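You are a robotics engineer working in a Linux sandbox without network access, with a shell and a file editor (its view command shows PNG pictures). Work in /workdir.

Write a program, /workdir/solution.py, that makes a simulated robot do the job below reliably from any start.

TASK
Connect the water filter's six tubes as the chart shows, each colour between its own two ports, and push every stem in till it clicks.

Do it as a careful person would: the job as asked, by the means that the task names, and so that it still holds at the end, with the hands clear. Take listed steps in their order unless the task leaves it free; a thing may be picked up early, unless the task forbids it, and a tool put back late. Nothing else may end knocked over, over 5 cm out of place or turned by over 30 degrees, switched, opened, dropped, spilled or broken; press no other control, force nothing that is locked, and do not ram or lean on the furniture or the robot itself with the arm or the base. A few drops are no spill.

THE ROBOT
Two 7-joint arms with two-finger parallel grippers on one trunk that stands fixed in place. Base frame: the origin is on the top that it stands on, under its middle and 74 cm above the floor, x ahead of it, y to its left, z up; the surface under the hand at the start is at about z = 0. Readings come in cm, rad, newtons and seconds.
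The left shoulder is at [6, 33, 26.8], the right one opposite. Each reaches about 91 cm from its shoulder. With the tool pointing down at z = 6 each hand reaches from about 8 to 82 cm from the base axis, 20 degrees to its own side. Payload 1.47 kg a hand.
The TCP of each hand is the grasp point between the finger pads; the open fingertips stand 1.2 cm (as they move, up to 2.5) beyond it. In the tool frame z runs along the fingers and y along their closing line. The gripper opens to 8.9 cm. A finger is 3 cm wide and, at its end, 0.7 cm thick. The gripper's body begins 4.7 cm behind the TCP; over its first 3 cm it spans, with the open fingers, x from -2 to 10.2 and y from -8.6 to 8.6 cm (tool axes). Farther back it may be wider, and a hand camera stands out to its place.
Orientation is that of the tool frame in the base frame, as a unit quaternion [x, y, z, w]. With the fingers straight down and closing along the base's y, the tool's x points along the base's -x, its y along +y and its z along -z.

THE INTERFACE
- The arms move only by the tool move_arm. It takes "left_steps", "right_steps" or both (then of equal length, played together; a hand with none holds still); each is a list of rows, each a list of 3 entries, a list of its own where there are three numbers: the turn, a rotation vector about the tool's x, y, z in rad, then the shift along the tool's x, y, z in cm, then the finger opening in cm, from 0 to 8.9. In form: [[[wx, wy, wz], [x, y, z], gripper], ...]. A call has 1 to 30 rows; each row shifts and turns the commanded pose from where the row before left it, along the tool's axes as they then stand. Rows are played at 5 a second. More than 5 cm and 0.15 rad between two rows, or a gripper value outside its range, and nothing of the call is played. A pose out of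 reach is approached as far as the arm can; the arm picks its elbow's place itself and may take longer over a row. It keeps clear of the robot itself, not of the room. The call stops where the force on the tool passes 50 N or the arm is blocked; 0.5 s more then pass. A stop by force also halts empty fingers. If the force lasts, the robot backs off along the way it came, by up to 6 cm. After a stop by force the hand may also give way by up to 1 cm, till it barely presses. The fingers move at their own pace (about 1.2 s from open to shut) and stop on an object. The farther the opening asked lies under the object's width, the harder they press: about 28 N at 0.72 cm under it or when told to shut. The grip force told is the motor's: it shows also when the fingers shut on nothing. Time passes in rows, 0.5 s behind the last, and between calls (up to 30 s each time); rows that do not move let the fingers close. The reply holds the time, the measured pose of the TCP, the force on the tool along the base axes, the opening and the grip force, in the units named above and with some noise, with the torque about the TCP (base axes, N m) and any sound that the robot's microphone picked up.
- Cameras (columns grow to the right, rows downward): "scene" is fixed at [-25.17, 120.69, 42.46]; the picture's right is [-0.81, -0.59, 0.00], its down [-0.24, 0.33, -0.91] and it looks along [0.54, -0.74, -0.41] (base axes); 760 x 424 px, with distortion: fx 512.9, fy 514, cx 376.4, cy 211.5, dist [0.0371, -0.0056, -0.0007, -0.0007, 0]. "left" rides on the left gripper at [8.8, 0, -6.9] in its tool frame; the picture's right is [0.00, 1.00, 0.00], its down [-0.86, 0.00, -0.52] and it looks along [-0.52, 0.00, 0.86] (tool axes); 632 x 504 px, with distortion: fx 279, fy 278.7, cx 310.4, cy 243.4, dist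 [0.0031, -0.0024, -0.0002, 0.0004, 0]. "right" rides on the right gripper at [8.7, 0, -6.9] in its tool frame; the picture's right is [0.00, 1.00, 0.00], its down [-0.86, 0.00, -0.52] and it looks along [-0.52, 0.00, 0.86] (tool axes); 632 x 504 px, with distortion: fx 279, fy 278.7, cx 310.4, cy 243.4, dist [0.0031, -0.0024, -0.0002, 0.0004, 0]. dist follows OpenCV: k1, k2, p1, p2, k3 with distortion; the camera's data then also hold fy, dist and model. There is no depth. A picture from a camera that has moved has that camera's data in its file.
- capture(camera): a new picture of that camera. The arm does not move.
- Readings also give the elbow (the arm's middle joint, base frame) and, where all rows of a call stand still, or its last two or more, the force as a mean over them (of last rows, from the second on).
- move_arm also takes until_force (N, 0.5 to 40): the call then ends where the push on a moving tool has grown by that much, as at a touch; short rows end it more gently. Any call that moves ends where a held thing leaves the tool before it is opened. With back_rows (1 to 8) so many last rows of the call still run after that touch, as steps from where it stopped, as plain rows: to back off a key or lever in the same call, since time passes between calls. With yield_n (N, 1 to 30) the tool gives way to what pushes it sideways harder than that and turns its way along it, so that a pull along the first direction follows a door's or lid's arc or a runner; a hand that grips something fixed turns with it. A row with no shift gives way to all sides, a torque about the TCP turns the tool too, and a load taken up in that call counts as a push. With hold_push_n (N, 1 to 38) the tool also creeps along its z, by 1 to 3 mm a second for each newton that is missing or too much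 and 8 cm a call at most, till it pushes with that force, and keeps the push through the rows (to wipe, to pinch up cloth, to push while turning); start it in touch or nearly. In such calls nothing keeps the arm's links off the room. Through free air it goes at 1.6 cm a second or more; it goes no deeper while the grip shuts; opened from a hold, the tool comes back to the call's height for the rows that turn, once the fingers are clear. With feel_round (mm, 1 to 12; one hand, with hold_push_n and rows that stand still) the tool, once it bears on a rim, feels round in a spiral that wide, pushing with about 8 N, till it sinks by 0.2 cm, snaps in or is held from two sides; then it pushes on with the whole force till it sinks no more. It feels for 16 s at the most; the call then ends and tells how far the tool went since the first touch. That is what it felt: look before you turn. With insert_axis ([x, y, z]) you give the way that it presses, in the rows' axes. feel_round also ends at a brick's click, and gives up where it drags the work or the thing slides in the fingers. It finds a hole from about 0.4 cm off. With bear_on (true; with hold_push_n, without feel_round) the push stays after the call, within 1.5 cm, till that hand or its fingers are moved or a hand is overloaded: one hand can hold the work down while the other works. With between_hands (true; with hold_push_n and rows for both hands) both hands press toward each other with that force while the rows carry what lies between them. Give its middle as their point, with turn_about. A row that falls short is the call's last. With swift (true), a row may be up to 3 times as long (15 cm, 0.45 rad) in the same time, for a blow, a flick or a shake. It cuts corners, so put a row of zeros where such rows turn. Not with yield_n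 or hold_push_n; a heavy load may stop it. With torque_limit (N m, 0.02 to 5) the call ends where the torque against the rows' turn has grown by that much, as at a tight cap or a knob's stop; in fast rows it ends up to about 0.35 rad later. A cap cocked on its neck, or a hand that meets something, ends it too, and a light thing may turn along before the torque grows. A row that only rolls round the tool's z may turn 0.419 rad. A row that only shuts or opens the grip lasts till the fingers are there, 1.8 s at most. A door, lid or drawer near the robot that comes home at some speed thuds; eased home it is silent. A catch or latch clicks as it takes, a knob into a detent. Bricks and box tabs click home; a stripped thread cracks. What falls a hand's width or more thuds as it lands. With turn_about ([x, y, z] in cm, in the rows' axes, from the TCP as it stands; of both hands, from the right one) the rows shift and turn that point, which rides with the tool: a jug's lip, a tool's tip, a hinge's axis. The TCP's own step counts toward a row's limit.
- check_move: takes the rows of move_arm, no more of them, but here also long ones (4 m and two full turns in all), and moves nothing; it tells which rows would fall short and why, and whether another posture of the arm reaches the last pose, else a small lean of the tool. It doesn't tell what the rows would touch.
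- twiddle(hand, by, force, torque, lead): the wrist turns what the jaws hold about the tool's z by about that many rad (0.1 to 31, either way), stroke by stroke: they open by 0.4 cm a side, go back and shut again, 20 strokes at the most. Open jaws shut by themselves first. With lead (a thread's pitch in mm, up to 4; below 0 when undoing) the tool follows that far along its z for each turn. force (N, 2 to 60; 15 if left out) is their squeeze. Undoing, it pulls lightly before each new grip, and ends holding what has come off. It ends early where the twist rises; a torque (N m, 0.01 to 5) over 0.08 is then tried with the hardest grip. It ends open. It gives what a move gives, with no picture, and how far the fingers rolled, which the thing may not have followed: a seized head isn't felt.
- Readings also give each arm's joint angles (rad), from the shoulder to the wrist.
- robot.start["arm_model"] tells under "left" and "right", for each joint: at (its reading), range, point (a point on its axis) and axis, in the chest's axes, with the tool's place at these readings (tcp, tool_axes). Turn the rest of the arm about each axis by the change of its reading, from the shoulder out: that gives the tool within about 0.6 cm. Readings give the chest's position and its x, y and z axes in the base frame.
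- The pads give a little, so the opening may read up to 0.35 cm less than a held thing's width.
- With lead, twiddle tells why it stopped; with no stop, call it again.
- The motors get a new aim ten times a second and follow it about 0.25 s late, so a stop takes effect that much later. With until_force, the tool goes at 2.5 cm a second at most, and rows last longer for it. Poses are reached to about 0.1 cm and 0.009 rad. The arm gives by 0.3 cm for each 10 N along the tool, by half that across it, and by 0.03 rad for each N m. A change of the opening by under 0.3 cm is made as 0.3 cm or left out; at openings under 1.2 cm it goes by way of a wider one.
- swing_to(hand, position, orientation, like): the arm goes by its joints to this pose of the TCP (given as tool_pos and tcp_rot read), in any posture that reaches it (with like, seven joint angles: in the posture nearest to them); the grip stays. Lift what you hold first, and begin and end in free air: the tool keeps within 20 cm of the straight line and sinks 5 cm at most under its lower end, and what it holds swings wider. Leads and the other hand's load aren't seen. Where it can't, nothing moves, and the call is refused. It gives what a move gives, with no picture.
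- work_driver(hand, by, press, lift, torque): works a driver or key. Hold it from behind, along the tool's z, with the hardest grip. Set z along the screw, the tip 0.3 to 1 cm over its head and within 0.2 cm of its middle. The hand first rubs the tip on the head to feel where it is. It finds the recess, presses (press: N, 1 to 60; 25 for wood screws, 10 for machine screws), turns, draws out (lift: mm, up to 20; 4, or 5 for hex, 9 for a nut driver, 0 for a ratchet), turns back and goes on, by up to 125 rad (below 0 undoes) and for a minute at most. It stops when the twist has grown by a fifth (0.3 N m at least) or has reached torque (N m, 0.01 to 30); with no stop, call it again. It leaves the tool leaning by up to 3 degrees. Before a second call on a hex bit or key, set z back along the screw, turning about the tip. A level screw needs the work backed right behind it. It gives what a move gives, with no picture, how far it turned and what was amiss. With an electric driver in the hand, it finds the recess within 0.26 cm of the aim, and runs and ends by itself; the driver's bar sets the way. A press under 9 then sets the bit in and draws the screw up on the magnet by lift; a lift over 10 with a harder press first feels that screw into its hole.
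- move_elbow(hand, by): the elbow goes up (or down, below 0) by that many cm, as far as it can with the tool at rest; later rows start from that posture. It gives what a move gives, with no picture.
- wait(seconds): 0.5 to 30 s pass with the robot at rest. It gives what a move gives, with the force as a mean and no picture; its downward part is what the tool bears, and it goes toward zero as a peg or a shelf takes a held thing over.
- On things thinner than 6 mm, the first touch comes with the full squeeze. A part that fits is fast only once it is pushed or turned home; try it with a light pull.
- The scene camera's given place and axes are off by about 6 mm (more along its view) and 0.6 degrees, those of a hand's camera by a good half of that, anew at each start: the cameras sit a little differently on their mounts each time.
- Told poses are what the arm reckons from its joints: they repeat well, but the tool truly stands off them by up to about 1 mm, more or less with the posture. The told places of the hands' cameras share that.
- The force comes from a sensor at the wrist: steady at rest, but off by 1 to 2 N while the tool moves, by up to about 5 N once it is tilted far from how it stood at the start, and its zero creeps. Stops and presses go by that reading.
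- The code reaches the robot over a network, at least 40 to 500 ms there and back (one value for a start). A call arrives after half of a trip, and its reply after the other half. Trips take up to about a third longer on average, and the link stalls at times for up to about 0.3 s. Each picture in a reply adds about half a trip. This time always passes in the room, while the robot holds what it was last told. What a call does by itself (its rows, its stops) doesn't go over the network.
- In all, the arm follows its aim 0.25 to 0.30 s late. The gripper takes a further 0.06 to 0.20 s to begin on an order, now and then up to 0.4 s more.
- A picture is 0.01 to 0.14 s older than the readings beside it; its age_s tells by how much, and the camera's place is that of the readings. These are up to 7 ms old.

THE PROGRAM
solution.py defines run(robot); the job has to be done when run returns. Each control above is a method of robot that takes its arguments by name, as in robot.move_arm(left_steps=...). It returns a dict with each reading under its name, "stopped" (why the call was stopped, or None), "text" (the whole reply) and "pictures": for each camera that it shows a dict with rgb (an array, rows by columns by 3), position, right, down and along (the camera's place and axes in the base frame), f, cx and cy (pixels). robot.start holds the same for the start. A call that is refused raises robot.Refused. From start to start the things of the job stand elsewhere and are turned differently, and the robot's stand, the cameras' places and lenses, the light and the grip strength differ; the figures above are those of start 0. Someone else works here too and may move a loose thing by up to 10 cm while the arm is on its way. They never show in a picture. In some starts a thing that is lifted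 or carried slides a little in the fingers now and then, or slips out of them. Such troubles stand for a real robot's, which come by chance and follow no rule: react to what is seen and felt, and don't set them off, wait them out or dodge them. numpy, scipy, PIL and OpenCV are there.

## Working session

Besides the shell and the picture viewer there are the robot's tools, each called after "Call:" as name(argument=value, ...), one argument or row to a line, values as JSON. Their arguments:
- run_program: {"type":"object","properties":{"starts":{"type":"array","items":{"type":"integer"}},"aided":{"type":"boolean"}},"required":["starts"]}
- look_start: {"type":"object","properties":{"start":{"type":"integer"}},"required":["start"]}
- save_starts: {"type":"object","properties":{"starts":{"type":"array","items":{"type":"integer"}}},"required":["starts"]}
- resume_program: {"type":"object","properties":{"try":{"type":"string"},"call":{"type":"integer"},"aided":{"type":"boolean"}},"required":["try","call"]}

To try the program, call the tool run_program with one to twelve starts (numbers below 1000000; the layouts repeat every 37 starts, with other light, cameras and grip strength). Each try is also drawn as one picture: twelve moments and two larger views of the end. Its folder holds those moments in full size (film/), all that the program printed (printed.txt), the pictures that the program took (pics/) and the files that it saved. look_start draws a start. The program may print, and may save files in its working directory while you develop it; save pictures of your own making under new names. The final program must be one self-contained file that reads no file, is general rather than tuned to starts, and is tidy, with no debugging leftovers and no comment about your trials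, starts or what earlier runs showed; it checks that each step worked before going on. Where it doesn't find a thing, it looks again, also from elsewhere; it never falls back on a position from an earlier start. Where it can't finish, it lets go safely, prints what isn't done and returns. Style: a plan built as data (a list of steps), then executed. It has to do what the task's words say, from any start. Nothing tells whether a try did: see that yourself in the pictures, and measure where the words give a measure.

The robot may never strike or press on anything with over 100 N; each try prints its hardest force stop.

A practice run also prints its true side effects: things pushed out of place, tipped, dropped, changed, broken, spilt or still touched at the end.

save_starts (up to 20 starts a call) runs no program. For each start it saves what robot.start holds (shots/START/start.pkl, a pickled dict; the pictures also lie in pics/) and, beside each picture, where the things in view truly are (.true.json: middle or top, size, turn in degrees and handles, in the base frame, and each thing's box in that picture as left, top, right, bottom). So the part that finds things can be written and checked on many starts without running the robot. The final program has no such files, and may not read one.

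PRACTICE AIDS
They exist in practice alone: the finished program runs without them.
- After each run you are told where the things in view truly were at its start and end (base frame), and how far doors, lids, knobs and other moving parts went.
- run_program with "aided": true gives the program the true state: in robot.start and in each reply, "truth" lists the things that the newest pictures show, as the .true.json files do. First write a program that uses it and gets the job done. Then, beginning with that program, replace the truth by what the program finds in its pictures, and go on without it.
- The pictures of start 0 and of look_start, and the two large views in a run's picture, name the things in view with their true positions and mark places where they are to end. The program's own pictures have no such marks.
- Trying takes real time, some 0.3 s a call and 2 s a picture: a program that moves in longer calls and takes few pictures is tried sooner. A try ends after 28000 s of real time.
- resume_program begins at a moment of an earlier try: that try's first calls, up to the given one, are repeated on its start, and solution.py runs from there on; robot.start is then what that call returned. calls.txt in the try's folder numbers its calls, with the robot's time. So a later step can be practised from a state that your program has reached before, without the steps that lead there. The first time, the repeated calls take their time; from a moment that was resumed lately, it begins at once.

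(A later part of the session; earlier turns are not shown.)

```bash
cd /workdir; cat src/d_board.py src/e_tubes.py
```

```text
# ---------------------------------------------------------------- finding the board

def bore_likeness(view, grid):
    """How much each point of a level grid looks like the middle of an empty port."""
    step = grid[1, 0, 0] - grid[0, 0, 0]
    pixels, _ = view.project(grid)
    grey = sample(view.rgb.mean(2), pixels)
    n = int(round(0.68 / step))
    radius = np.hypot(*np.mgrid[-n:n + 1, -n:n + 1]) * step
    disc = (radius <= 0.68).astype(np.float32)
    disc /= disc.sum()
    ideal = ndimage.gaussian_filter(np.clip((radius - BORE_RADIUS) / step + 0.5, 0, 1), 0.06 / step)
    ideal = (ideal - (ideal * disc).sum()).astype(np.float32)
    mean = cv2.filter2D(grey, -1, disc)
    spread = np.maximum(cv2.filter2D(grey * grey, -1, disc) - mean * mean, 0) + 9
    likeness = cv2.filter2D(grey, -1, ideal * disc) / np.sqrt(spread * (ideal * ideal * disc).sum())
    return likeness * view.shows(pixels)


def board_pose(x, y, z, yaw):
    return pose(rotation(UP * yaw), [x, y, z])


def port_points(board):
    return place(board, np.array([(x, y, PORT_TOP) for x, y in PORTS.values()]))


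def find_board(view):
    """The board's rough pose from one picture that shows all of it, or None."""
    step, layout = 0.1, np.array(list(PORTS.values()))
    grid = level_grid((5, 5), (60, 90), step, PORT_TOP)
    likeness = ndimage.maximum_filter(np.clip(bore_likeness(view, grid), 0, 1) ** 2, 5)
    best = (0, None)
    for yaw in np.radians(np.arange(-25, 25, 0.5)):
        offsets = np.round(layout @ rotation(UP * yaw)[:2, :2].T / step).astype(int)
        total = sum(np.roll(likeness, -offset, (0, 1)) for offset in offsets)
        i, j = np.unravel_index(total.argmax(), total.shape)
        if total[i, j] > best[0]:
            best = (total[i, j], (*grid[i, j, :2], 0, yaw))
    return np.array(best[1]) if best[0] > 5.5 else None


def find_bore(view, port, reach):
    """The pixel of a port's middle, looked for within reach of where it should be, or None."""
    step, margin = 0.05, 14
    grid = level_grid(port - reach - margin * step, port + reach + margin * step, step, port[2])
    likeness = bore_likeness(view, grid)[margin:-margin, margin:-margin]
    i, j = np.unravel_index(likeness.argmax(), likeness.shape)
    if likeness[i, j] < 0.85 or min(i, j) < 1 or max(i, j) > min(likeness.shape) - 2:
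        return None
    finer = [(a - c) / (2 * (a - 2 * b + c)) for a, b, c in (likeness[i - 1:i + 2, j], likeness[i, j - 1:j + 2])]
    return view.project(grid[i + margin, j + margin] + step * np.array([*finer, 0]))[0]


def calibrate(views, rough):
    """The board's pose and the camera's true seat on the hand, from the ports as seen from several sides."""
    values = np.r_[rough, np.zeros(6)]

    def apply(values):
        correction = pose(rotation(values[7:]), values[4:7])
        for view in views:
            view.correct(correction)
        return board_pose(*values[:4]), correction

    def misses(values):
        ports = port_points(apply(values)[0])
        seen = [view.project(ports[k])[0] - pixel for view, k, pixel in sightings]
        return np.concatenate(seen + [values[2:3] / 0.1, values[4:7] / 1.0, values[7:] / 0.03])

    for reach in (1.5, 0.4):
        ports = port_points(apply(values)[0])
        sightings = [(view, k, find_bore(view, port, reach)) for view in views for k, port in enumerate(ports)]
        sightings = [s for s in sightings if s[2] is not None]
        if len(sightings) < 4 * len(views):
            raise Trouble("too few ports are seen")
        fit = least_squares(misses, values, loss="cauchy", f_scale=reach + 0.1, x_scale="jac")
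        values = fit.x
    if np.median(np.abs(fit.fun)) > 0.6:
        raise Trouble("the pictures of the ports do not agree")
    return apply(values)




def chart_pose(x, y, yaw):
    """The chart's frame: at the middle of its foot, x up its face and z out of it."""
    lean = rotation([0, CHART_LEAN - np.pi / 2, 0])
    return pose(turns(UP, yaw) @ lean, np.stack([x, y, np.full_like(x, 0.6)], -1))


def find_chart(view, board):
    """The pose of the chart's stand beyond the board, from its pale outline against the table."""
    pale = 1 - np.clip((view.rgb[..., 0] - view.rgb[..., 2]) / (view.rgb[..., 0] + 10) / 0.3, 0, 1)
    half = CHART_WIDTH / 2
    edge = [(0, y, 0) for y in np.linspace(-half, half, 24)] + [(x, y, 0) for y in (-half, half) for x in range(1, 13)]
    inward = [(1, 0, 0)] * 24 + [(0, 1, 0)] * 12 + [(0, -1, 0)] * 12
    best = np.r_[place(board, np.array([[16, 0, 0]]))[0, :2], 0]
    for reach, steps in (((5, 12, 0.2), (26, 41, 17)), ((0.6, 1.0, 0.03), (9, 9, 9))):
        tried = best + np.stack(np.meshgrid(*[np.linspace(-r, r, n) for r, n in zip(reach, steps)]), -1).reshape(-1, 3)
        charts = chart_pose(*tried.T)
        inside, outside = [view.project(place(charts, edge + way * np.array(inward)))[0] for way in (0.5, -0.6)]
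        scores = ((sample(pale, inside) - sample(pale, outside)) * view.shows(inside) * view.shows(outside)).sum(1)
        best = tried[scores.argmax()]
    if scores.max() < 10:
        raise Trouble("the chart's stand is not seen")
    return chart_pose(*best)


def white_of(view, board):
    """The camera's colour cast, from the bare metal of the board."""
    pixels, _ = view.project(place(board, np.array([(x, y, BOARD_TOP) for x in range(-11, 12) for y in (-24, -23, 23, 24)])))
    grey = np.median(sample(view.rgb, pixels)[view.shows(pixels)], 0)
    return grey / grey[1]


# ---------------------------------------------------------------- finding tubes and plugs

UNSEEN = 0.2                         # what a part counts that a picture can't show
SEEN = 0.32                          # the score from which on a plug counts as seen
LIKELY, CERTAIN = 0.44, 0.54         # the same for a whole tube, and the score that ends the search
ROUGH = (0.4, 0.4, 0.4, 0.15, 0.15)  # how far a plug may be from a first guess


def contrast(view, a, b):
    """How unlike the picture is at two sets of pixels, from 0 to 1."""
    difference = np.sqrt(np.square(sample(view.tone, a) - sample(view.tone, b)).sum(-1))
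    return difference / (difference + 0.25)


def tube_evidence(view, colour, middles, ways):
    """How much it looks as if a tube passed through these points along these directions."""
    centre, _ = view.project(middles)
    behind, ahead = view.project(middles - 0.4 * ways)[0], view.project(middles + 0.4 * ways)[0]
    normal = unit(ahead - behind)[:, ::-1] * [-1, 1]
    edge = view.project(middles + TUBE_RADIUS * unit(np.cross(ways, middles - view.eye)))[0] - centre
    edge = normal * np.abs((edge * normal).sum(1, keepdims=True))
    flank = 1.2 * edge + 1.6 * normal
    stands_out = np.sqrt(contrast(view, centre, centre + flank) * contrast(view, centre, centre - flank))
    outlined = (view.edges(centre + edge, normal) + view.edges(centre - edge, normal)) / 2
    evidence = sample(view.likeness(colour), centre) * stands_out * outlined * (1 - contrast(view, behind, ahead))
    return np.where(view.shows(centre), evidence, UNSEEN)


# Points of a plug's outline: place along it, place across it, how far a slanting view moves the point
# along it, the outline's outward normal (along, across), weight, and whether it belongs to the stem.
OUTLINE = np.array(
    [(s, side * STEM_RADIUS, 0, 0, side, 0.7, 1) for s in (-0.25, -0.6, -0.95) for side in (-1, 1)]
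    + [(s, side * 0.68, 0, 0, side, 1.0, 0) for s in (-1.9, -2.5, -3.1, -3.75) for side in (-1, 1)]
    + [(s, side * TUBE_RADIUS, 0, 0, side, 0.6, 0) for s in (-4.9, -5.5) for side in (-1, 1)]
    + [(0, side * 0.1, 0.28, 1, 0, 0.7, 1) for side in (-1, 1)]
    + [(-STEM, side * 0.48, 0.48, 1, 0, 1.2, 0) for side in (-1, 1)]
    + [(-4.25, side * 0.53, -0.3, -0.7, side * 0.7, 0.6, 0) for side in (-1, 1)])


def plug_outline(view, tips, ways, blur):
    """For each point of the plugs' outlines: its pixel, one well inside, and how clear an edge is seen there."""
    along, aside, slant, out_along, out_aside = OUTLINE.T[:5, :, None]
    rays = unit(tips - 2.2 * ways - view.eye)
    sides, facing = unit(np.cross(ways, rays))[:, None], (ways * rays).sum(1)[:, None, None]
    axis = tips[:, None] + (along + slant * np.abs(facing)) * ways[:, None]
    outline, depth = view.project(axis + aside * sides)
    forward = np.cross(rays[:, None], sides)
    normal = unit(view.project(axis + aside * sides + 0.1 * (out_along * forward + out_aside * sides))[0] - outline)
    inner = outline - normal * np.minimum(blur, 0.3 * view.focus[0] / depth)[..., None]
    deep = view.project(axis + 0.4 * aside * sides - 0.35 * out_along * ways[:, None])[0]
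    return outline, deep, np.sqrt(contrast(view, inner, outline + blur * normal)) * view.edges(outline, normal)


def plug_evidence(view, colour, tips, ways, blur):
    """How well the picture shows plugs with these tips and directions, judged blur pixels off their outline."""
    outline, deep, edges = plug_outline(view, tips, ways, blur)
    weight, stem = OUTLINE.T[5:]
    like = np.where(stem, sample(view.likeness("stem"), deep), sample(view.likeness(colour), deep))
    return np.where(view.shows(outline), (0.15 + 0.85 * like) * edges, UNSEEN) @ weight / weight.sum()


def plug_score(views, colour, tips, ways, blur):
    """The evidence of all the pictures, the near ones counting more; it is nothing under the table."""
    seen = [np.log(0.05 + plug_evidence(view, colour, tips, ways, blur)) for view in views]
    seen = np.exp(np.average(seen, 0, [1 / norm(view.eye - tips.mean(0)) for view in views])) - 0.05
    heights = tips[:, 2:] - ways[:, 2:] * [STEM, PLUG] - SLEEVE_RADIUS
    return seen - np.interp(heights, (-2, -0.05, 0, 2), (0.5, 0, 0, 0.015)).sum(1)


def fit_plug(views, colour, plug, reach, rounds=14, count=160):
    """The best plug frame near the given one, and its score.

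    reach tells how far to look: along the frame's three axes, then in tilts toward its x and its y.
    """
    random = np.random.default_rng(0)
    mean, spread = np.zeros(5), np.diag(np.square(reach))
    for blur in np.geomspace(2.6, 1.1, rounds):
        tried = random.multivariate_normal(mean, spread, count, method="cholesky")
        tried[0] = mean
        ways = unit(np.c_[tried[:, 3:], np.ones(count)]) @ plug[:3, :3].T
        tips = place(plug, tried[:, :3] - 2.5 * UP) + 2.5 * ways
        scores = plug_score(views, colour, tips, ways, blur)
        best = tried[np.argsort(0.002 * np.square(tried / reach).sum(1) - scores)[:count // 8]]
        spread = 0.3 * spread + 0.7 * (best - mean).T @ (best - mean) / len(best) + 1e-9 * np.eye(5)
        mean = best.mean(0)
    return frame(tips[0], ways[0], plug[:3, 0]), scores[0]


def shown_by(view, colour, plug):
    """How well one picture shows a plug at this frame."""
    return plug_evidence(view, colour, plug[None, :3, 3], plug[None, :3, 2], 1.4)[0]


def apart(view, a, b):
    """How far apart the sleeves of two plugs are, across the line of sight."""
    a, b = (plug[:3, 3] - 3 * plug[:3, 2] - view.eye for plug in (a, b))
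    return angle_between(a, b) * norm(a)


def slide_in_fingers(view, hold):
    """How far the held plug is seen to have slid forward along its axis."""
    plug, tried = view.tool @ hold, level_grid((-1.5, -0.1), (1.2, 0.1), 0.05, 0).reshape(-1, 3)[:, ::-1]
    edges = plug_outline(view, place(plug, tried), np.tile(plug[:3, 2], (len(tried), 1)), 1.4)[2]
    clear_of_pads = np.abs(OUTLINE[:, 1]) < 0.6
    scores = np.average(edges, 1, OUTLINE[:, 5] * clear_of_pads) - 0.05 * np.abs(tried[:, 2])
    return tried[scores.argmax(), 2] if scores.max() > 0.42 else 0.0


def trace(views, colour, room, start, way, length, sag=0.0, beam=220):
    """The likeliest courses of a tube from a point on, best first, and how well each is seen."""
    bends = np.array([(0, 0)] + [(r * np.cos(a), r * np.sin(a)) for r, shift in ((0.11, 0), (0.25, 0.5), (0.45, 0))
                                 for a in (np.arange(6) + shift) * np.pi / 3])
    lines, ways, totals = start[None, None], way[None], np.zeros(1)
    for _ in range(int(round(length))):
        first, second = across(ways)
        new = unit(ways[:, None] + bends[:, :1] * first[:, None] + bends[:, 1:] * second[:, None]).reshape(-1, 3)
        parent = np.repeat(np.arange(len(ways)), len(bends))
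        points = lines[parent, -1] + new * length / round(length)
        seen = np.mean([np.log(0.08 + tube_evidence(view, colour, points, new)) for view in views], 0)
        total = totals[parent] + seen - 5 * np.tile((bends ** 2).sum(1), len(ways)) - sag * points[:, 2]
        order = np.argsort(-total)[:4 * beam]
        total[order] += 2 * np.clip(room.distance(points[order]) - 0.1, -1, 0)
        order = order[np.argsort(-total[order])]
        cells = np.round(points[order] / 0.3 + new[order]) @ [1, 1e3, 1e6]
        keep = order[np.sort(np.unique(cells, return_index=True)[1])[:beam]]
        lines, ways, totals = np.concatenate([lines[parent[keep]], points[keep, None]], 1), new[keep], total[keep]
    return lines, np.exp(totals / round(length))


def plug_at_end(views, colour, lines, seen):
    """The plug that ends one of these courses of a tube: its frame, its score and the course."""
    ways = unit(lines[:, -1] - lines[:, -3])
    slides = np.arange(-1.2, 1.3, 0.4)
    tips = lines[:, -1, None] + (PLUG - 2.0 + slides[:, None]) * ways[:, None]
    scores = plug_score(views, colour, tips.reshape(-1, 3), np.repeat(ways, len(slides), 0), 2.2).reshape(len(lines), -1)
    i, j = np.unravel_index((scores * seen[:, None] ** 2).argmax(), scores.shape)
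    plug, score = fit_plug(views, colour, frame(tips[i, j], ways[i], across(ways[i])[0]), ROUGH)
    return plug, score, np.r_[lines[i, :-2], np.linspace(rear(plug), plug[:3, 3], 5)], seen[i]


def plug_candidates(views, colour, room):
    """Rough frames of what may be a plug of this colour, best first."""
    blobs = []
    for view in views:
        like, scale = view.likeness(colour), view.focus[0] / view.eye[2]
        blobs.append((cv2.GaussianBlur(like, (0, 0), 0.5 * scale) - cv2.GaussianBlur(like, (0, 0), 1.3 * scale)) * view.open)
    middles, heights = [], np.r_[0.7, np.arange(1.3, 15, 0.5)]
    for view, blob in zip(views, blobs):
        rows, columns = np.nonzero((blob == ndimage.maximum_filter(blob, 7)) & (blob > 0.17))
        if len(rows):
            rays = view.rays(np.c_[columns, rows])
            points = view.eye + rays[:, None] * ((heights - view.eye[2]) / np.minimum(rays[:, 2:], -0.2))[..., None]
            pixels = [other.project(points)[0] for other in views]
            agree = np.mean([np.where(other.shows(p), sample(b, p), 0.1) for other, b, p in zip(views, blobs, pixels)], 0)
            agree = agree - 0.004 * heights - (room.distance(points) < 0.2)
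            best = agree.argmax(1)
            middles += [(agree[k, h], *points[k, h]) for k, h in enumerate(best) if agree[k, h] > 0.1]
    if not middles:
        return []
    middles = np.array(sorted(middles, reverse=True)[:40])[:, 1:]
    ways = unit(np.concatenate([heading(np.radians(np.arange(0, 360, step))) + rise * UP
                                for rise, step in ((0, 12), (0.5, 20), (-0.5, 20), (1.3, 30), (-1.3, 30))]))
    tips = middles[:, None] + 3.0 * ways
    scores = plug_score(views, colour, tips.reshape(-1, 3), np.tile(ways, (len(middles), 1)), 2.2).reshape(len(middles), -1)
    found = []
    for i in np.argsort(-scores.max(1)):
        j = scores[i].argmax()
        if all(np.linalg.norm(tips[i, j] - other[:3, 3]) > 2 for other in found):
            found.append(frame(tips[i, j], ways[j], UP))
    return found


def reversed_plug(plug):
    """The plug with its sleeve in the same place and its stem at the other end."""
    return frame(plug[:3, 3] - (PLUG + STEM) * plug[:3, 2], -plug[:3, 2], plug[:3, 0])


def find_tube(views, colour, room):
    """A loose tube's plugs that are seen well, and its course, or None."""

    def far_end(plug):
        courses = trace(views, colour, room, rear(plug), -plug[:3, 2], LENGTHS[colour] + 1.6, sag=0.02, beam=120)
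        return plug_at_end(views, colour, *courses)

    fits = [fit_plug(views, colour, guess, ROUGH, rounds=10, count=96)
            for rough in plug_candidates(views, colour, room)[:6] for guess in (rough, reversed_plug(rough))]
    best = (LIKELY, None)
    for plug, score in sorted(fits, key=lambda fit: -fit[1])[:6]:
        if score < SEEN or best[0] > CERTAIN:
            break
        other, other_score, line, seen = far_end(plug)
        if other_score > score + 0.08:
            plug, score = other, other_score
            other, other_score, line, seen = far_end(plug)
        merit = (score * max(other_score, UNSEEN) * seen ** 2) ** 0.25
        note("    candidate", colour, plug, score, other_score, seen, merit)
        if merit > best[0]:
            plugs = [room.settled(p) for p, s in ((plug, score), (other, other_score)) if s > max(SEEN, 0.7 * score)]
            best = (merit, (plugs, resampled(np.r_[[plug[:3, 3]], line], 0.5)))
    return best[1]
```

```bash
cd /workdir; cat src/h_room.py src/i_arm.py
```

```text
# ---------------------------------------------------------------- what stands in the arm's way

# Boxes in the board's frame to keep out of: the parts and the chart of the work place next to this one.
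WALL = 36
NEXT_BENCH = [((-13.5, -110, 0), (0, -45.8, 4.8)), ((-6, -110, 0), (12, -46.1, 9)), ((15, -110, 0), (45, -50.5, 29))]


def to_cylinder(radial, axial):
    return np.hypot(np.maximum(radial, 0), np.maximum(axial, 0)) + np.minimum(np.maximum(radial, axial), 0)


def arch(outlet, ends, ways, length, shares):
    """Points of tubes of this length that leave the outlet upward and come to these ends along these directions."""
    t, ends, ways = shares[:, None], ends[..., None, :], ways[..., None, :]
    pull = 0.686 * (length - 0.6 * norm(ends - outlet))[..., None]
    return ((1 - t) ** 3 * outlet + 3 * (1 - t) ** 2 * t * (outlet + pull * UP)
            + 3 * (1 - t) * t ** 2 * (ends - pull * ways) + t ** 3 * ends)


def reach_of(outlet, length, bend):
    """Points all over the room in which a tube may be that leaves the outlet upward and bends by up to this angle."""
    bends = np.linspace(0.05, bend, 7)[:, None, None, None]
    along = np.linspace(0.1, 1, 10)[:, None, None] * bends
    ways = heading(np.radians(np.arange(0, 360, 20)))
    return outlet + (length + PLUG) / bends * (np.sin(along) * UP + (1 - np.cos(along)) * ways)


class Room:
    """The firm things round the board, and the tubes, which give way."""

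    def __init__(self, board, chart):
        self.board, self.chart = board, chart
        self.ports = dict(zip(PORTS, port_points(board)))
        self.filled = set()
        self.tubes = {}

    def outlet(self, port):
        """Where the tube leaves a plug that sits in this port."""
        return self.ports[port] + UP * (PLUG - STEM)

    def distance(self, points):
        """How far the points are from anything firm."""
        local = place(np.linalg.inv(self.board), points)
        x, y, z = np.moveaxis(local, -1, 0)
        found = [z, WALL - x, to_box(local, (-BOARD_HALF[0], -BOARD_HALF[1], -1), (*BOARD_HALF, BOARD_TOP))]
        for middle, radius in CARTRIDGES:
            found.append(to_cylinder(np.hypot(y - middle, z - BOARD_TOP - 0.1 - radius) - radius, np.abs(x) - CARTRIDGE_HALF))
        for name, (px, py) in PORTS.items():
            top = PORT_TOP + (PLUG - STEM) * (name in self.filled)
            found.append(to_cylinder(np.hypot(x - px, y - py) - POST_RADIUS, z - top))
        half = CHART_WIDTH / 2 + 0.5
        found.append(to_box(place(np.linalg.inv(self.chart), points), (-20, -half, -25), (CHART_HEIGHT + 0.5, half, 0.5)))
        found += [to_box(local, low, high) for low, high in NEXT_BENCH]
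        found += [to_segment(points, 0 * UP, 70 * UP) - 3, to_box(points, (-12, -5, 0), (6, 5, 14))]  # the robot's trunk
        return np.min(found, 0)

    def settled(self, plug):
        """The plug's frame, level and lying on the table or the board where it is seen to be nearly so."""
        middle, way = plug[:3, 3] - 3 * plug[:3, 2], plug[:3, 2]
        for floor in (0, BOARD_TOP):
            lying = middle * [1, 1, 0] + UP * (floor + SLEEVE_RADIUS)
            if abs(way[2]) < 0.12 and middle[2] < lying[2] + 0.3 and 0.6 < self.distance(lying[None])[0] < 0.75:
                way = unit(way * [1, 1, 0])
                return frame(lying + 3 * way, way, plug[:3, 0])
        return shifted(plug, UP * max(0, SLEEVE_RADIUS + 1.3 * abs(way[2]) - middle[2]))

    def brushing(self, middles, radii, tubes):
        """How deep balls reach into the given tubes, summed over the tubes."""
        total = np.zeros(middles.shape[:-2])
        for line in tubes:
            gap = cKDTree(line).query(middles, distance_upper_bound=10)[0] - radii - TUBE_RADIUS
            total += np.clip(0.8 - gap.min(-1), 0, None)
        return total

    def others(self, colour):
        return [line for name, line in self.tubes.items() if name != colour]


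class Planner:
    """Judges poses and paths of the hand, and finds postures for them."""

    def __init__(self, kinematics, room):
        self.kinematics, self.room = kinematics, room

    def hand_room(self, poses, width):
        """What the hand has to spare at each pose; the fingers may come closer to things than its body."""
        balls = hand_balls(width)
        gaps = self.room.distance(place(poses, balls[:, :3])) - balls[:, 3]
        return np.minimum(gaps[..., :FINGER_BALLS].min(-1), gaps[..., FINGER_BALLS:].min(-1) - 0.5)

    def hand_brushing(self, poses, width, tubes):
        balls = hand_balls(width)
        return self.room.brushing(place(poses, balls[:, :3]), balls[:, 3], tubes)

    def arm_room(self, q):
        """What the arm has to spare in each posture, from the room and from itself."""
        T, points, axes = self.kinematics.forward(q)
        middles, radii = arm_balls(points, axes)
        spare = (self.room.distance(middles) - radii).min(-1)
        hand = hand_balls(3.0)[FINGER_BALLS - 2:]
        middles = np.concatenate([place(T, hand[:, :3]), middles[:, :2]], 1)
        radii = np.r_[hand[:, 3], radii[:2]]
        shoulder, pivot, elbow = points[:, None, 0], axes[:, None, 1], points[:, None, 2]
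        for a, b, radius in ((shoulder * [1, 1, 0], shoulder, 7.5), (shoulder - 7 * pivot, shoulder + 7 * pivot, 7),
                             (shoulder, elbow, 7)):
            spare = np.minimum(spare, (to_segment(middles, a, b) - radius - radii).min(-1))
        return spare

    def arm_hides(self, q, sights):
        """The share of the lines of sight, each given as points along it, that pass through the arm."""
        shoulder, _, elbow, _, wrist = self.kinematics.forward(q[None])[1][0, :5]
        links = ((shoulder * [1, 1, 0], shoulder), (shoulder, elbow), (elbow, wrist))
        return np.mean(np.min([to_segment(sights, a, b).min(-1) for a, b in links], 0) < 7)

    def strain(self, q):
        """A price for postures near the joints' stops, near things or with a straight wrist or elbow."""
        slack, spare = self.kinematics.slack(q), self.arm_room(q)
        price = (6 * np.maximum(0.6 - slack, 0) ** 2 + 0.05 * np.maximum(4 - spare, 0) ** 2
                 + 6 * np.maximum(0.4 - np.abs(q[:, 5]), 0) + 3 * np.maximum(0.8 - q[:, 3], 0) + (q[:, 5] < 0))
        return np.where((slack < 0.2) | (spare < 0.5), np.inf, price)

    def postures(self, paths, near, lead=0):
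        """For each path of poses: the best postures along it and their price.

        They are sought at the pose numbered lead, and followed from there to both ends.
        """
        seeds = self.kinematics.seeds(paths[:, lead])
        seeds = np.concatenate([seeds, np.tile(near, (len(paths), 1, 1))], 1)
        owner = np.repeat(np.arange(len(paths)), seeds.shape[1])
        q, reached = self.kinematics.solve(paths[owner, lead], seeds.reshape(-1, 7))
        price = np.where(reached, self.strain(q), np.inf)
        track = np.repeat(q[:, None], paths.shape[1], 1)
        steps = [(k, k - 1) for k in range(lead + 1, paths.shape[1])] + [(k, k + 1) for k in range(lead - 1, -1, -1)]
        for k, before in steps:
            live = np.flatnonzero(np.isfinite(price))
            if len(live) == 0:
                break
            q, reached = self.kinematics.solve(paths[owner[live], k], track[live, before], rounds=8, ease=0.15)
            smooth = np.abs(q - track[live, before]).max(1) < 0.9
            price[live] = np.where(reached & smooth, np.maximum(price[live], self.strain(q)), np.inf)
            track[live, k] = q
        price = (price + 0.06 * np.abs(track[:, 0] - near).sum(1)).reshape(len(paths), -1)
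        best = price.argmin(1) + np.arange(len(paths)) * seeds.shape[1]
        return track[best], price.min(1)

    def ranked(self, paths, prices, near, lead=0, batch=40):
        """Yields (price, number, postures) of the paths that the arm can follow, roughly cheapest first."""
        order = [k for k in np.argsort(prices) if np.isfinite(prices[k])]
        found = []
        while order or found:
            if order and (not found or prices[order[0]] < found[0][0] - 0.5):
                some, order = order[:batch], order[batch:]
                tracks, strains = self.postures(paths[some], near, lead)
                found += [(prices[k] + s, k, t) for k, s, t in zip(some, strains, tracks) if np.isfinite(s)]
                found.sort(key=lambda entry: entry[:2])
            else:
                yield found.pop(0)

    def swing_price(self, a, b, width, tubes, lowest):
        """A price for going straight from posture a to b by the joints."""
        q = np.linspace(a, b, int(np.abs(b - a).max() / 0.07) + 2)
        poses = self.kinematics.forward(q)[0]
        for spare, wanted in ((self.hand_room(poses, width), 3), (self.arm_room(q), 2), (poses[:, 2, 3] - lowest, 0)):
            if spare.min() < min(wanted, *(end - 0.2 * abs(end) - 0.1 for end in spare[[0, -1]])):
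                return np.inf
        brushing = self.hand_brushing(poses, width + 2, tubes)
        return np.abs(b - a).max() + 10 * max(0, brushing.max() - max(brushing[0], brushing[-1]))

    def route(self, a, b, width, tubes, lowest=0.0):
        """Postures to pass through from a to b, b last, or None."""
        direct = self.swing_price(a, b, width, tubes, lowest)
        if direct < np.abs(b - a).max() + 0.5:
            return [b]
        ends = []
        for q in (a, b):
            here = self.kinematics.forward(q[None])[0][0]
            moves = [UP * 8, UP * 16, UP * 26, UP * 8 - 8 * here[:3, 2], UP * 20 - 5 * here[:3, 2],
                     UP * 15 + [8, 8, 0]]
            lifted, reached = self.kinematics.solve(shifted(here, np.array(moves)), np.tile(q, (len(moves), 1)), 20)
            ends.append([q] + list(lifted[reached]))
        away = [self.swing_price(a, q, width, tubes, lowest) for q in ends[0]]
        back = [self.swing_price(q, b, width, tubes, lowest) for q in ends[1]]
        best = (direct, [b])
        for p, first in zip(ends[0], away):
            for q, last in zip(ends[1], back):
                high = (p + q) / 2
                high[1:4] = -0.5, 0, 1.6
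                for middle in ([], [high]):
                    stops = [p, *middle, q]
                    if first + last + np.abs(np.diff(stops, axis=0)).max(1).sum() < best[0]:
                        price = first + last + sum(self.swing_price(u, v, width, tubes, lowest)
                                                   for u, v in zip(stops, stops[1:]))
                        if price < best[0]:
                            best = (price, [s for s in stops if s is not a and s is not b] + [b])
        return best[1] if np.isfinite(best[0]) else None


# ---------------------------------------------------------------- moving the arm

def tool_pose(reply, hand="left"):
    return pose(Rot.from_quat(reply[hand + "_tcp_rot"]).as_matrix(), reply[hand + "_tool_pos"])


def rows_through(start, poses, width, stride, turn=0.12):
    """Rows for move_arm that go straight from pose to pose, stride cm at most each."""
    rows = []
    for goal in poses:
        spin = Rot.from_matrix(start[:3, :3].T @ goal[:3, :3]).as_rotvec()
        way = goal[:3, 3] - start[:3, 3]
        n = max(1, int(np.ceil(max(np.linalg.norm(way) / stride, np.linalg.norm(spin) / turn))))
        rows += [[(spin / n).tolist(), (way @ start[:3, :3] @ rotation(spin * k / n) / n).tolist(), width]
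                 for k in range(n)]
        start = goal
    return rows


class Arm:
    """The left arm, its gripper and its camera."""

    def __init__(self, robot):
        self.robot, self.reply = robot, robot.start
        self.kinematics = Kinematics(robot.start)
        self.aim = self.pose
        self.opening = float(np.clip(self.reply["left_width"], 0, 8.9))
        self.mount = np.linalg.inv(self.pose) @ camera_pose(robot.start["pictures"]["left"])
        self.correction, self.white, self.view = np.eye(4), 1, None
        self.sounds = ""

    pose = property(lambda self: tool_pose(self.reply))
    joints = property(lambda self: np.array(self.reply["left_joint angles"]))
    width = property(lambda self: self.reply["left_width"])
    force = property(lambda self: np.array(self.reply.get("left_mean force", self.reply["left_wrist_force"])))

    def call(self, name, **arguments):
        self.reply = getattr(self.robot, name)(**arguments)
        self.sounds += " " + str(self.reply.get("heard", ""))
        return self.reply["stopped"]

    def still(self, n):
        return [[[0, 0, 0], [0, 0, 0], self.opening]] * n

    def glide(self, poses, stride=3.0, turn=0.12, rest=0, **options):
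        """Moves straight through the poses. Tells whether it came to the last without a stop."""
        rows = rows_through(self.aim, poses, self.opening, stride, turn) + self.still(rest)
        for first in range(0, len(rows), 30):
            if self.call("move_arm", left_steps=rows[first:first + 30], **options):
                self.aim = self.pose
                return False
        self.aim = poses[-1]
        if "out of reach" in self.reply["text"]:
            self.aim = self.pose
            return np.linalg.norm(self.pose[:3, 3] - poses[-1][:3, 3]) < 0.3
        return True

    def nudge(self, way, stride=3.0, **options):
        return self.glide([shifted(self.aim, way)], stride, **options)

    def swing(self, q, goal=None):
        """Goes by the joints to a posture, or to the goal pose in a posture like it."""
        way = self.kinematics.forward(np.linspace(self.joints, q, 13))[0]
        goal, line = way[-1] if goal is None else goal, way[:, :3, 3]
        if to_segment(line, line[0], line[-1] + 1e-6).max() > 16 or line[:, 2].min() < line[[0, -1], 2].min() - 4:
            return self.swing_straight((self.joints + q) / 2, way[:7]) and self.swing_straight(q, np.r_[way[6:-1], [goal]])
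        return self.swing_straight(q, np.r_[way[:-1], [goal]])

    def swing_straight(self, q, way):
        goal = way[-1]
        try:
            stopped = self.call("swing_to", hand="left", position=goal[:3, 3].tolist(),
                                orientation=Rot.from_matrix(goal[:3, :3]).as_quat().tolist(), like=q.tolist())
        except self.robot.Refused:
            return self.glide(way[2::2], 4.0, 0.14)
        self.aim = self.pose if stopped else goal
        return not stopped

    def grip(self, opening):
        if opening != self.opening or abs(self.width - opening) > 0.3:
            self.opening = opening
            self.call("move_arm", left_steps=self.still(1))

    def rest(self, seconds=0.5):
        self.call("wait", seconds=seconds)

    def look(self, after=0.5):
        self.rest(after)
        picture = self.robot.capture(camera="left")["pictures"]["left"]
        self.view = View(picture, self.width, self.mount, self.correction, self.white)
        return self.view

    def viewpoint(self, eye, target, foot):
        """Tool poses that put the camera at eye and show the target above the fingers, the picture's foot as given."""
        along = unit(np.subtract(target, eye))
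        camera = frame(eye, along, np.cross(foot, along)) @ pose(rotation([-0.28, 0, 0]), np.zeros(3))
        return camera @ np.linalg.inv(self.mount @ self.correction)

    def park_other_hand(self):
        here = tool_pose(self.reply, "right")
        high = pose(here[:3, :3], [here[0, 3] - 4, here[1, 3], 45])
        rows = rows_through(here, [high, pose(here[:3, :3], [30, -32, 45])], 8.9, 4.5)
        self.call("move_arm", right_steps=rows)
```

```bash
cd /workdir; cat src/j_grasp.py src/k_push.py
```

```text
# ---------------------------------------------------------------- choosing grasps and ways

SHUT, LOOSE, AJAR, WIDE = 1.4, 2.0, 2.6, 4.4  # the fingers' gap on a plug, to leave one, pass over one and see one
HOVER = 1.5                                   # the tip's height over a port before it is aimed
STAND_OFF = 6                                 # from how far the hand takes its last look at a plug

# A way to take a plug and move it: the plug's poses from where it is on, with the postures for them.
Way = namedtuple("Way", "price hold plugs postures")


def hold_pose(lean, depth, jut):
    """A plug's pose in the tool frame, with its x toward the hand.

    The plug leans from the fingers' line toward the camera, its axis lies depth inside their
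    outermost corner, and its sleeve juts out past their foremost one.
    """
    along = np.array([np.sin(lean), 0, np.cos(lean)])
    side = np.sign(lean) * np.array([np.cos(lean), 0, -np.sin(lean)])
    corners = np.array([[-FINGER_HALF, 0, FINGERTIP], [FINGER_HALF, 0, FINGERTIP]])
    tip = along * ((corners @ along).max() + jut + STEM) + side * ((corners @ side).min() + depth)
    return frame(tip, along, side)


# Holds with their prices: for a plug that lies on the table, for one in the air, and just to move one.
LOW_HOLDS = [(hold_pose(np.radians(lean), 0.6, jut), price + extra)
             for lean, price in ((27, 0), (34, 0.6)) for jut, extra in ((-0.2, 0), (0.15, 1.0))]
AIR_HOLDS = [(hold_pose(np.radians(lean), depth, jut), price + 1.5 * (jut - 0.2))
             for lean, depth, price in ((32, 1.7, 0), (45, 1.6, 0), (60, 1.5, 0.3), (-50, 1.6, 0.3), (-62, 1.5, 0), (-75, 1.5, 0))
             for jut in (0.2, 0.7)] + [(hold, price + 1.5) for hold, price in LOW_HOLDS[2:]]
MOVING_HOLDS = [(hold_pose(np.radians(side * lean), depth, jut), price)
                for lean, depth, jut, price in ((90, 0.55, -0.1, 0), (65, 0.6, -1.2, 0.3), (115, 0.6, 1.0, 0.3), (90, 0.2, -0.1, 2))
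                for side in (1, -1)]


def about_axis(plug, angles):
    """The plug's frame, turned about its own axis by each of the angles."""
    return plug @ pose(turns(UP, angles), np.zeros(3))


def over_port(port, sides, height):
    """Poses of a plug that points down at a port, with the hand on these sides of it."""
    return frame(port + UP * height, -UP, heading(sides))


def way_down(port, sides, aside):
    """Poses of a plug from high up to its seat; it starts tilted, so that its tube hangs away from the hand."""
    tilted = over_port(port + aside, sides, 27) @ pose(rotation([0, np.radians(40), 0]), np.zeros(3))
    return np.stack([tilted, over_port(port + 0.7 * aside, sides, 19), over_port(port + 0.3 * aside, sides, 9),
                     over_port(port, sides, HOVER), over_port(port, sides, -STEM)], 1)


def backed_off(plugs, distance):
    """The plugs' frames, moved toward the side on which the hand is."""
    return shifted(plugs, distance * plugs[..., :3, 0])


def bend_over(starts, goals, outlet, length, lifts, circling, steps=14):
    """Paths for the free plug of a tube that leaves the outlet upward, and the twist that each ends with.

    The tube keeps close to an even arc, whose bend is a level vector as long as the arc's angle. The bend
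    goes straight over to the goal's or circles round to it, and the plug rises on the way by the lift.
    """
    t = np.linspace(0, 1, steps + 1)[:, None]

    def blend(pairs):
        return pairs[:, :1] * (1 - t) + pairs[:, 1:] * t

    def tipped(bends):
        return rotation(np.cross(UP, bends))

    def even_chord(bends):
        return length * np.sinc(norm(bends) / (2 * np.pi))[..., None] * UP

    ends = np.stack([starts, goals], 1)
    chords, along = rear(ends) - outlet, ends[..., :3, 2]
    bearing = np.unwrap(np.arctan2(chords[..., 1], chords[..., 0]))[..., None]
    angle = np.arctan2((along * heading(bearing[..., 0])).sum(-1), along[..., 2])[..., None]
    angle = (angle + np.pi / 2) % (2 * np.pi) - np.pi / 2
    bend = angle * heading(bearing[..., 0])
    bends = np.where(circling[:, None, None], blend(angle) * heading(blend(bearing)[..., 0]), blend(bend))
    rest = np.swapaxes(tipped(bend), -1, -2) @ ends[..., :3, :3]
    twist = spin_between(rest[:, 0], rest[:, 1])
    R = tipped(bends) @ rotation(twist[:, None] * t) @ rest[:, :1]
    uneven = np.einsum("...ji,...j", tipped(bend / 2), chords) - even_chord(bend)
    chord = np.einsum("...ij,...j", tipped(bends / 2), even_chord(bends) + blend(uneven))
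    reach = np.minimum(norm(chord), np.maximum(norm(chords[:, :1]), length - 1.5))[..., None]
    chord = reach * unit(chord + lifts[:, None, None] * np.sin(np.pi * t) ** 0.6 * UP)
    return pose(R, outlet + chord + PLUG * R[..., 2]), norm(twist)


def tangle(outlet, plugs, hold, length):
    """How deep the hand reaches into the course of the tube whose plug it holds at these poses."""
    line = arch(outlet, rear(plugs), plugs[..., :3, 2], length, np.linspace(0.2, 0.9, 9))
    line = place(hold @ np.linalg.inv(plugs), line)
    depth = np.zeros(line.shape[:-1])
    for ball in hand_balls(SHUT):
        depth = np.maximum(depth, ball[3] + TUBE_RADIUS - norm(line - ball[:3]))
    return depth.max(-1)


def tightness(spare, wanted):
    """A price for having less room than wanted."""
    return np.where(spare < 0.03, np.inf, 4 * np.maximum(1 - spare / wanted, 0) ** 2)


SKY = np.concatenate([np.cos(rise) * heading(np.linspace(0, 2 * np.pi, n, endpoint=False)) + np.sin(rise) * UP
                      for rise, n in zip(np.radians([90, 76, 62, 47, 32, 16, 0]), (1, 8, 12, 16, 18, 20, 20))])


class Chooser:
    """Picks where to look from, how to take a plug and how to bring it to its place."""

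    def __init__(self, planner):
        self.planner, self.room = planner, planner.room
        self.failed = []

    def again(self, tools):
        """A price for poses of the hand like those that have failed."""
        return sum((4 * (np.linalg.norm(tools[:, :3, 3] - other[:3, 3], axis=1) < 2)
                    * (np.linalg.norm(tools[:, :3, :3] - other[:3, :3], axis=(1, 2)) < 0.5) for other in self.failed), 0)

    def grasp_prices(self, plugs, hold, colour):
        """Prices for taking the plug from the x side of each of these frames."""
        tools = np.stack([backed_off(plugs, d) for d in (0, 1.5, 4, STAND_OFF)], 1) @ np.linalg.inv(hold)
        spare = np.minimum(self.planner.hand_room(tools[:, :3], AJAR).min(1), self.planner.hand_room(tools[:, 3], WIDE))
        balls = hand_balls(AJAR)
        middles, others = place(tools, balls[:, :3]), self.room.others(colour)
        fingers = self.room.brushing(middles[..., :FINGER_BALLS, :], balls[:FINGER_BALLS, 3], others)
        body = self.room.brushing(middles[..., FINGER_BALLS:, :], balls[FINGER_BALLS:, 3], self.room.tubes.values())
        return tightness(spare, 0.1) + 8 * fingers.max(1) ** 2 + 1.5 * body.max(1) + self.again(tools[:, 0])

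    def seat_prices(self, port, sides, hold, colour, toward):
        """Prices for pushing the plug home with the hand on these sides, its tube bending toward a direction."""
        plugs = np.stack([over_port(self.room.ports[port], sides, h) for h in (-STEM, HOVER)], 1)
        tools = np.concatenate([plugs, backed_off(plugs[:, 1:], 2.5)], 1) @ np.linalg.inv(hold)
        spare = np.minimum(self.planner.hand_room(tools[:, :2], SHUT).min(1), self.planner.hand_room(tools, LOOSE).min(1))
        brushing = self.planner.hand_brushing(tools, AJAR, self.room.others(colour)).max(1)
        facing = heading(sides) @ unit(toward)
        price = tightness(spare, 0.4) + 1.2 * brushing + self.again(tools[:, 0])
        return price + 0.5 * (1 + facing) + 6 * np.maximum(facing, 0) ** 2

    def pick_up(self, colour, plugs, hold, near):
        """The best way to take one of these loose plugs in this hold, or None."""
        rolls = np.radians([0, -7, 7, -14, 14, -30, 30])
        frames = np.concatenate([about_axis(frame(p[:3, 3], p[:3, 2], UP + 1e-3), rolls) for p in plugs])
        prices = self.grasp_prices(frames, hold, colour) + 8 * (1 - np.cos(np.tile(rolls, len(plugs))))
        paths = np.stack([backed_off(frames, STAND_OFF), frames, shifted(frames, UP * 12)], 1)
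        for price, k, postures in self.planner.ranked(paths @ np.linalg.inv(hold), prices, near, lead=1):
            return Way(price, hold, paths[k], postures)

    def bring_in(self, colour, port, toward, hold, near):
        """The best way down to a port for the plug of a loose tube, or None."""
        sides, point = np.radians(np.arange(0, 360, 15)), self.room.ports[port]
        outward = unit((point - self.planner.kinematics.points[0]) * [1, 1, 0])
        paths = np.concatenate([way_down(point, sides, aside * outward) for aside in (0, 12, -10)])
        tools = paths @ np.linalg.inv(hold)
        prices = (self.seat_prices(port, sides, hold, colour, toward) + np.array([[0], [0.3], [0.6]])).ravel()
        prices += tightness(self.planner.hand_room(tools[:, :3], SHUT).min(1), 2)
        prices += 0.5 * self.planner.hand_brushing(tools[:, :3], SHUT, self.room.others(colour)).max(1)
        for price, k, postures in self.planner.ranked(tools, prices, near, lead=4, batch=12):
            return Way(price, hold, paths[k], postures)

    def first_end(self, colour, plugs, port, toward, near):
        """The best ways to pick a loose tube up and to bring it in to its port, or None."""
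        found = []
        for hold, price in LOW_HOLDS:
            taking = self.pick_up(colour, plugs, hold, near)
            bringing = taking and self.bring_in(colour, port, toward, hold, near)
            if bringing:
                found.append((taking._replace(price=taking.price + price), bringing))
        return min(found, key=lambda ways: ways[0].price + ways[1].price, default=None)

    def any_grasp(self, colour, plugs, near):
        """The best way to take a loose tube just to move it, or None."""
        found = [(self.pick_up(colour, plugs, hold, near), price) for hold, price in MOVING_HOLDS]
        return min((way._replace(price=way.price + price) for way, price in found if way),
                   key=lambda way: way.price, default=None)

    def lay_down(self, colour, hold, now, near):
        """The best way to lay the held tube down beside the board, or None."""
        length = LENGTHS[colour] + 2 * PLUG
        spots = [(x + way * length / 2, side * y, way) for x in (-8, -2, 4) for side in (-1, 1)
                 for y in (32, 34.5, 37) for way in (-1, 1)]
        plugs = self.room.board @ np.array([frame([x, y, 1], [way, 0, 0], UP) for x, y, way in spots])
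        lines = plugs[:, None, :3, 3] - plugs[:, None, :3, 2] * np.linspace(0, length, 30)[:, None]
        prices = self.grasp_prices(plugs, LOW_HOLDS[0][0], colour) + self.grasp_prices(plugs, hold, colour)
        prices += self.room.brushing(lines, 2.0, self.room.others(colour))
        prices += 0.05 * np.linalg.norm(plugs[:, :3, 3] - now[:3, 3], axis=1) + angle_between(plugs[:, :3, 2], now[:3, 2])
        paths = np.stack([shifted(plugs, height * UP - 0.45 * height * plugs[:, :3, 2]) for height in (26, 16, 7, 0)], 1)
        for price, k, postures in self.planner.ranked(paths @ np.linalg.inv(hold), prices, near, lead=3, batch=12):
            return Way(price, hold, paths[k], postures)

    def second_end(self, colour, plug, port, first_port, near):
        """The best way to take the free plug and bend it over to its port, or None."""
        angles = np.radians(np.arange(0, 360, 15))
        frames = about_axis(frame(plug[:3, 3], plug[:3, 2], UP + 1e-3), angles)
        outlet, goals = self.room.outlet(first_port), over_port(self.room.ports[port], angles, HOVER)
        toward = self.room.ports[first_port] - self.room.ports[port]
        options = []
        for number, (hold, price) in enumerate(AIR_HOLDS):
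            taking = self.reachable(frames @ np.linalg.inv(hold), self.grasp_prices(frames, hold, colour), near)
            seating = taking and self.reachable(goals @ np.linalg.inv(hold),
                                                self.seat_prices(port, angles, hold, colour, toward), near)
            options += [(price + a + b + 0.04 * lift, number, i, j, lift, circling)
                        for i, a in taking for j, b in seating for lift in (2, 7, 14) for circling in (0, 1)]
        if not options:
            return None
        options = np.array(sorted(options)[:6000])
        prices, (numbers, i, j) = options[:, 0], options[:, 1:4].T.astype(int)
        paths, twist = bend_over(frames[i], goals[j], outlet, LENGTHS[colour], options[:, 4], options[:, 5] > 0)
        sweep = norm(spin_between(paths[:, :-1], paths[:, 1:])).sum(1)
        prices = prices + 0.3 * twist ** 2 + 0.3 * sweep
        some = np.argsort(prices)[:900]
        paths, prices, numbers = paths[some], prices[some], numbers[some]
        holds = np.array([hold for hold, _ in AIR_HOLDS])[numbers, None]
        tangled = tangle(outlet, paths[:, 2::2], holds, LENGTHS[colour])
        prices += 0.6 * tangled.max(1) ** 2
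        paths = np.concatenate([backed_off(paths[:, :1], STAND_OFF), paths, shifted(paths[:, -1:], -UP * (HOVER + STEM))], 1)
        tools = paths @ np.linalg.inv(holds)
        between, others = tools[:, 2:-2], self.room.others(colour)
        body = paths[:, 2:-2, None, :3, 3] - paths[:, 2:-2, None, :3, 2] * np.array([0.3, 2.3, 4])[:, None]
        prices = prices + tightness(self.planner.hand_room(between, SHUT).min(1), 1.5)
        prices += tightness(self.room.distance(body).min((1, 2)) - 0.4, 1.0)
        prices += 0.6 * self.planner.hand_brushing(between, SHUT, others).max(1)
        prices += 4 * self.room.brushing(body, 0.7, others).max(1)
        for price, k, postures in self.planner.ranked(tools, prices, near, lead=len(tools[0]) - 1):
            note("    twist", twist[some][k], "sweep", sweep[some][k], "lift", options[some][k, 4:], "tangle", tangled[k])
            return Way(price, AIR_HOLDS[numbers[k]][0], paths[k], postures)

    def reachable(self, tools, prices, near):
        """Numbers and prices of the tool poses that the arm can take up."""
        some = np.flatnonzero(prices < min(prices.min() + 8, 30))
        if len(some) == 0:
            return []
        strain = self.planner.postures(tools[some, None], near)[1]
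        return [(k, prices[k] + 0.3 * s) for k, s in zip(some, strain) if np.isfinite(s)]

    def viewpoints(self, arm, points, distance, wanted, earlier):
        """Poses and postures that show the points, best first: from about one of the wanted directions,
        and from another than the earlier eyes."""
        target = (points.min(0) + points.max(0)) / 2
        ways = np.r_[wanted, SKY]
        prices = 6 * angle_between(ways[:, None], wanted).min(1) ** 2
        for eye in earlier:
            prices += 15 * np.maximum(0.6 - angle_between(ways, eye - target), 0)
        some = np.argsort(prices)[:40]
        eyes, prices = target + distance * np.r_[ways[some], 1.2 * ways[some]], np.r_[prices[some], prices[some] + 0.8]
        sights = points[:, None] + (eyes[:, None, None] - points[:, None]) * np.linspace(0.1, 0.9, 9)[:, None]
        prices += 8 * np.mean(self.room.distance(sights).min(2) < 0.2, 1)
        first, second = across(unit(target - eyes))
        roll = np.radians(np.arange(0, 360, 30))[:, None, None]
        tools = arm.viewpoint(eyes, target, np.cos(roll) * first + np.sin(roll) * second).reshape(-1, 4, 4)
        pixels, _ = arm.view.project(place(arm.view.tool @ np.linalg.inv(tools), points))
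        prices = np.tile(prices, len(roll)) + 20 * np.mean(~arm.view.shows(pixels, margin=12), 1)
        prices += 0.6 * norm(spin_between(arm.pose, tools))
        some = np.argsort(prices)[:400]
        tools, prices, sights = tools[some], prices[some], sights[some % len(eyes)]
        prices += tightness(self.planner.hand_room(tools, arm.opening) - 1.5, 2)
        prices += 6 * self.planner.hand_brushing(tools, arm.opening + 3, self.room.tubes.values())
        found = [(price + 20 * self.planner.arm_hides(postures[0], sights[k]), k, postures[0]) for price, k, postures
                 in islice(self.planner.ranked(tools[:, None], prices, arm.joints, batch=24), 24)]
        return [(tools[k], q) for _, k, q in sorted(found, key=lambda entry: entry[:2])]
# ---------------------------------------------------------------- putting a held plug into its port

ENTERED = 0.65  # a stem that has gone this deep is in the bore


class Search:
    """Where the bore may be, as reckoned for the tip, from how deep the stem got at each touch."""

    def __init__(self, spread):
        xy, z = np.arange(-1.0, 1.01, 0.04), np.arange(-0.6, 0.61, 0.05)
        self.cells = np.stack(np.meshgrid(xy, xy, z, indexing="ij"), -1)
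        distance = np.einsum("...i,ij,...j", self.cells, np.linalg.inv(spread), self.cells)
        self.odds = (1 + distance / 5) ** -4

    def best(self):
        chance = ndimage.gaussian_filter(self.odds.sum(2), 2)
        i, j = np.unravel_index(chance.argmax(), chance.shape)
        near = self.odds[max(i - 2, 0):i + 3, max(j - 2, 0):j + 3].sum((0, 1))
        return np.r_[self.cells[i, j, 0, :2], near @ self.cells[0, 0, :, 2] / near.sum()]

    def touched(self, tip):
        """Takes in a touch that ended with the tip here, outside the bore."""
        miss = np.linalg.norm(self.cells[..., :2] - tip[:2], axis=-1)
        sunk = np.interp(miss, [0.12, 0.32], [0.2, 0.0])
        fits = np.exp(-0.5 * ((self.cells[..., 2] - sunk - tip[2]) / 0.05) ** 2) + 0.01
        self.odds *= fits * np.interp(miss, [0.07, 0.17], [0.03, 1]) * np.interp(miss, [0.95, 1.2], [1, 0.05])
        self.odds = ndimage.gaussian_filter(self.odds / self.odds.sum(), (0.5, 0.5, 0.3))


def give(tool, force):
    """How far the arm gives under a force."""
    return 0.015 * (force + tool[:3, 2] * (tool[:3, 2] @ force))


def push_on(arm, unloaded, more, farther):
    """One step down, by so much more force and so much farther, that also eases the force from the side."""
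    aside = (arm.force - unloaded) * [1, 1, 0]
    aside *= 1.2 * min(1, 6 / max(norm(aside), 1))
    arm.nudge(give(arm.aim, aside - more * UP) - farther * UP, 0.16, rest=2)
    return arm.force - unloaded


def push_in(arm, rim, hold, unloaded):
    """Pushes the stem on till it clicks or goes no farther. Tells whether it clicked, and how deep it got."""
    arm.sounds, force, depth = "", np.zeros(3), 0
    for _ in range(24):
        if force[2] < 4:
            force = push_on(arm, unloaded, 0, 0.26 if depth > 0.6 else 0.18)
        else:
            force = push_on(arm, unloaded, 6 if norm(force[:2]) < 2.5 else 1.5, 0.04)
        depth = rim - (arm.pose @ hold)[2, 3]
        note("  push %.2f" % depth, force, arm.sounds.strip(), arm.width)
        clicked = "snap" in arm.sounds or "click" in arm.sounds
        if clicked or force[2] > (8.5 if depth < ENTERED else 36) or depth > STEM + 0.9 or arm.width < SHUT - 0.3:
            break
    if clicked:
        for _ in range(3):
            if force[2] < 13:
                force = push_on(arm, unloaded, 6, 0.04)
                note("  more %.2f" % (rim - (arm.pose @ hold)[2, 3]), force)
    arm.nudge(give(arm.aim, UP * max(0, force[2] - 2)), 0.3, rest=2)
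    return clicked, depth


def straighten(arm, port, rim, hold, unloaded):
    """Tilts a plug that has gone in askew one way and the other, and pushes again. Tells whether it clicked."""
    plug = arm.pose @ hold
    askew = np.sign((port - plug[:3, 3]) @ plug[:3, 0])
    for tilt in (-0.13 * askew, 0.26 * askew):
        arm.nudge(UP * (rim - 0.7 - (arm.pose @ hold)[2, 3]), 0.3)
        R = rotation(tilt * plug[:3, 1])
        arm.glide([pose(R, port - R @ port) @ arm.aim], 0.3, 0.04, rest=2)
        note("  tilt", tilt, arm.force - unloaded)
        clicked, depth = push_in(arm, rim, hold, unloaded)
        if clicked or not ENTERED < depth < STEM + 0.9:
            break
    return clicked


def seat(arm, port, hold):
    """Touches the port lightly, here and there, till the stem sinks in, and pushes it home."""
    level, unloaded, side = arm.aim, arm.force, (arm.aim @ hold)[:3, 0]
    search = Search(0.08 ** 2 * np.eye(3) + 0.15 ** 2 * np.outer(side, side))
    for _ in range(16):
        guess = search.best()
        above = shifted(level, port + guess + 0.35 * UP - (level @ hold)[:3, 3])
        arm.glide([shifted(arm.aim, UP * max(0, above[2, 3] - arm.aim[2, 3])), above], 0.5, rest=1)
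        miss = (above - arm.pose)[:3, 3] * [1, 1, 0]
        arm.nudge(0.6 * miss - 1.3 * UP, 0.05, until_force=4.5)
        tip = (arm.pose @ hold)[:3, 3] - port
        note("  probe", guess, "->", tip, arm.force)
        if arm.width < SHUT - 0.3:
            raise Trouble("the plug left the fingers")
        if tip[2] < guess[2] - 0.18:
            arm.rest()
            clicked, depth = push_in(arm, port[2] + guess[2], hold, unloaded)
            if clicked or (ENTERED < depth < STEM + 0.9 and straighten(arm, port, port[2] + guess[2], hold, unloaded)):
                return
            if depth > ENTERED:
                raise Trouble("the stem did not click")
        search.touched(tip)
    raise Trouble("the bore was not found")
```

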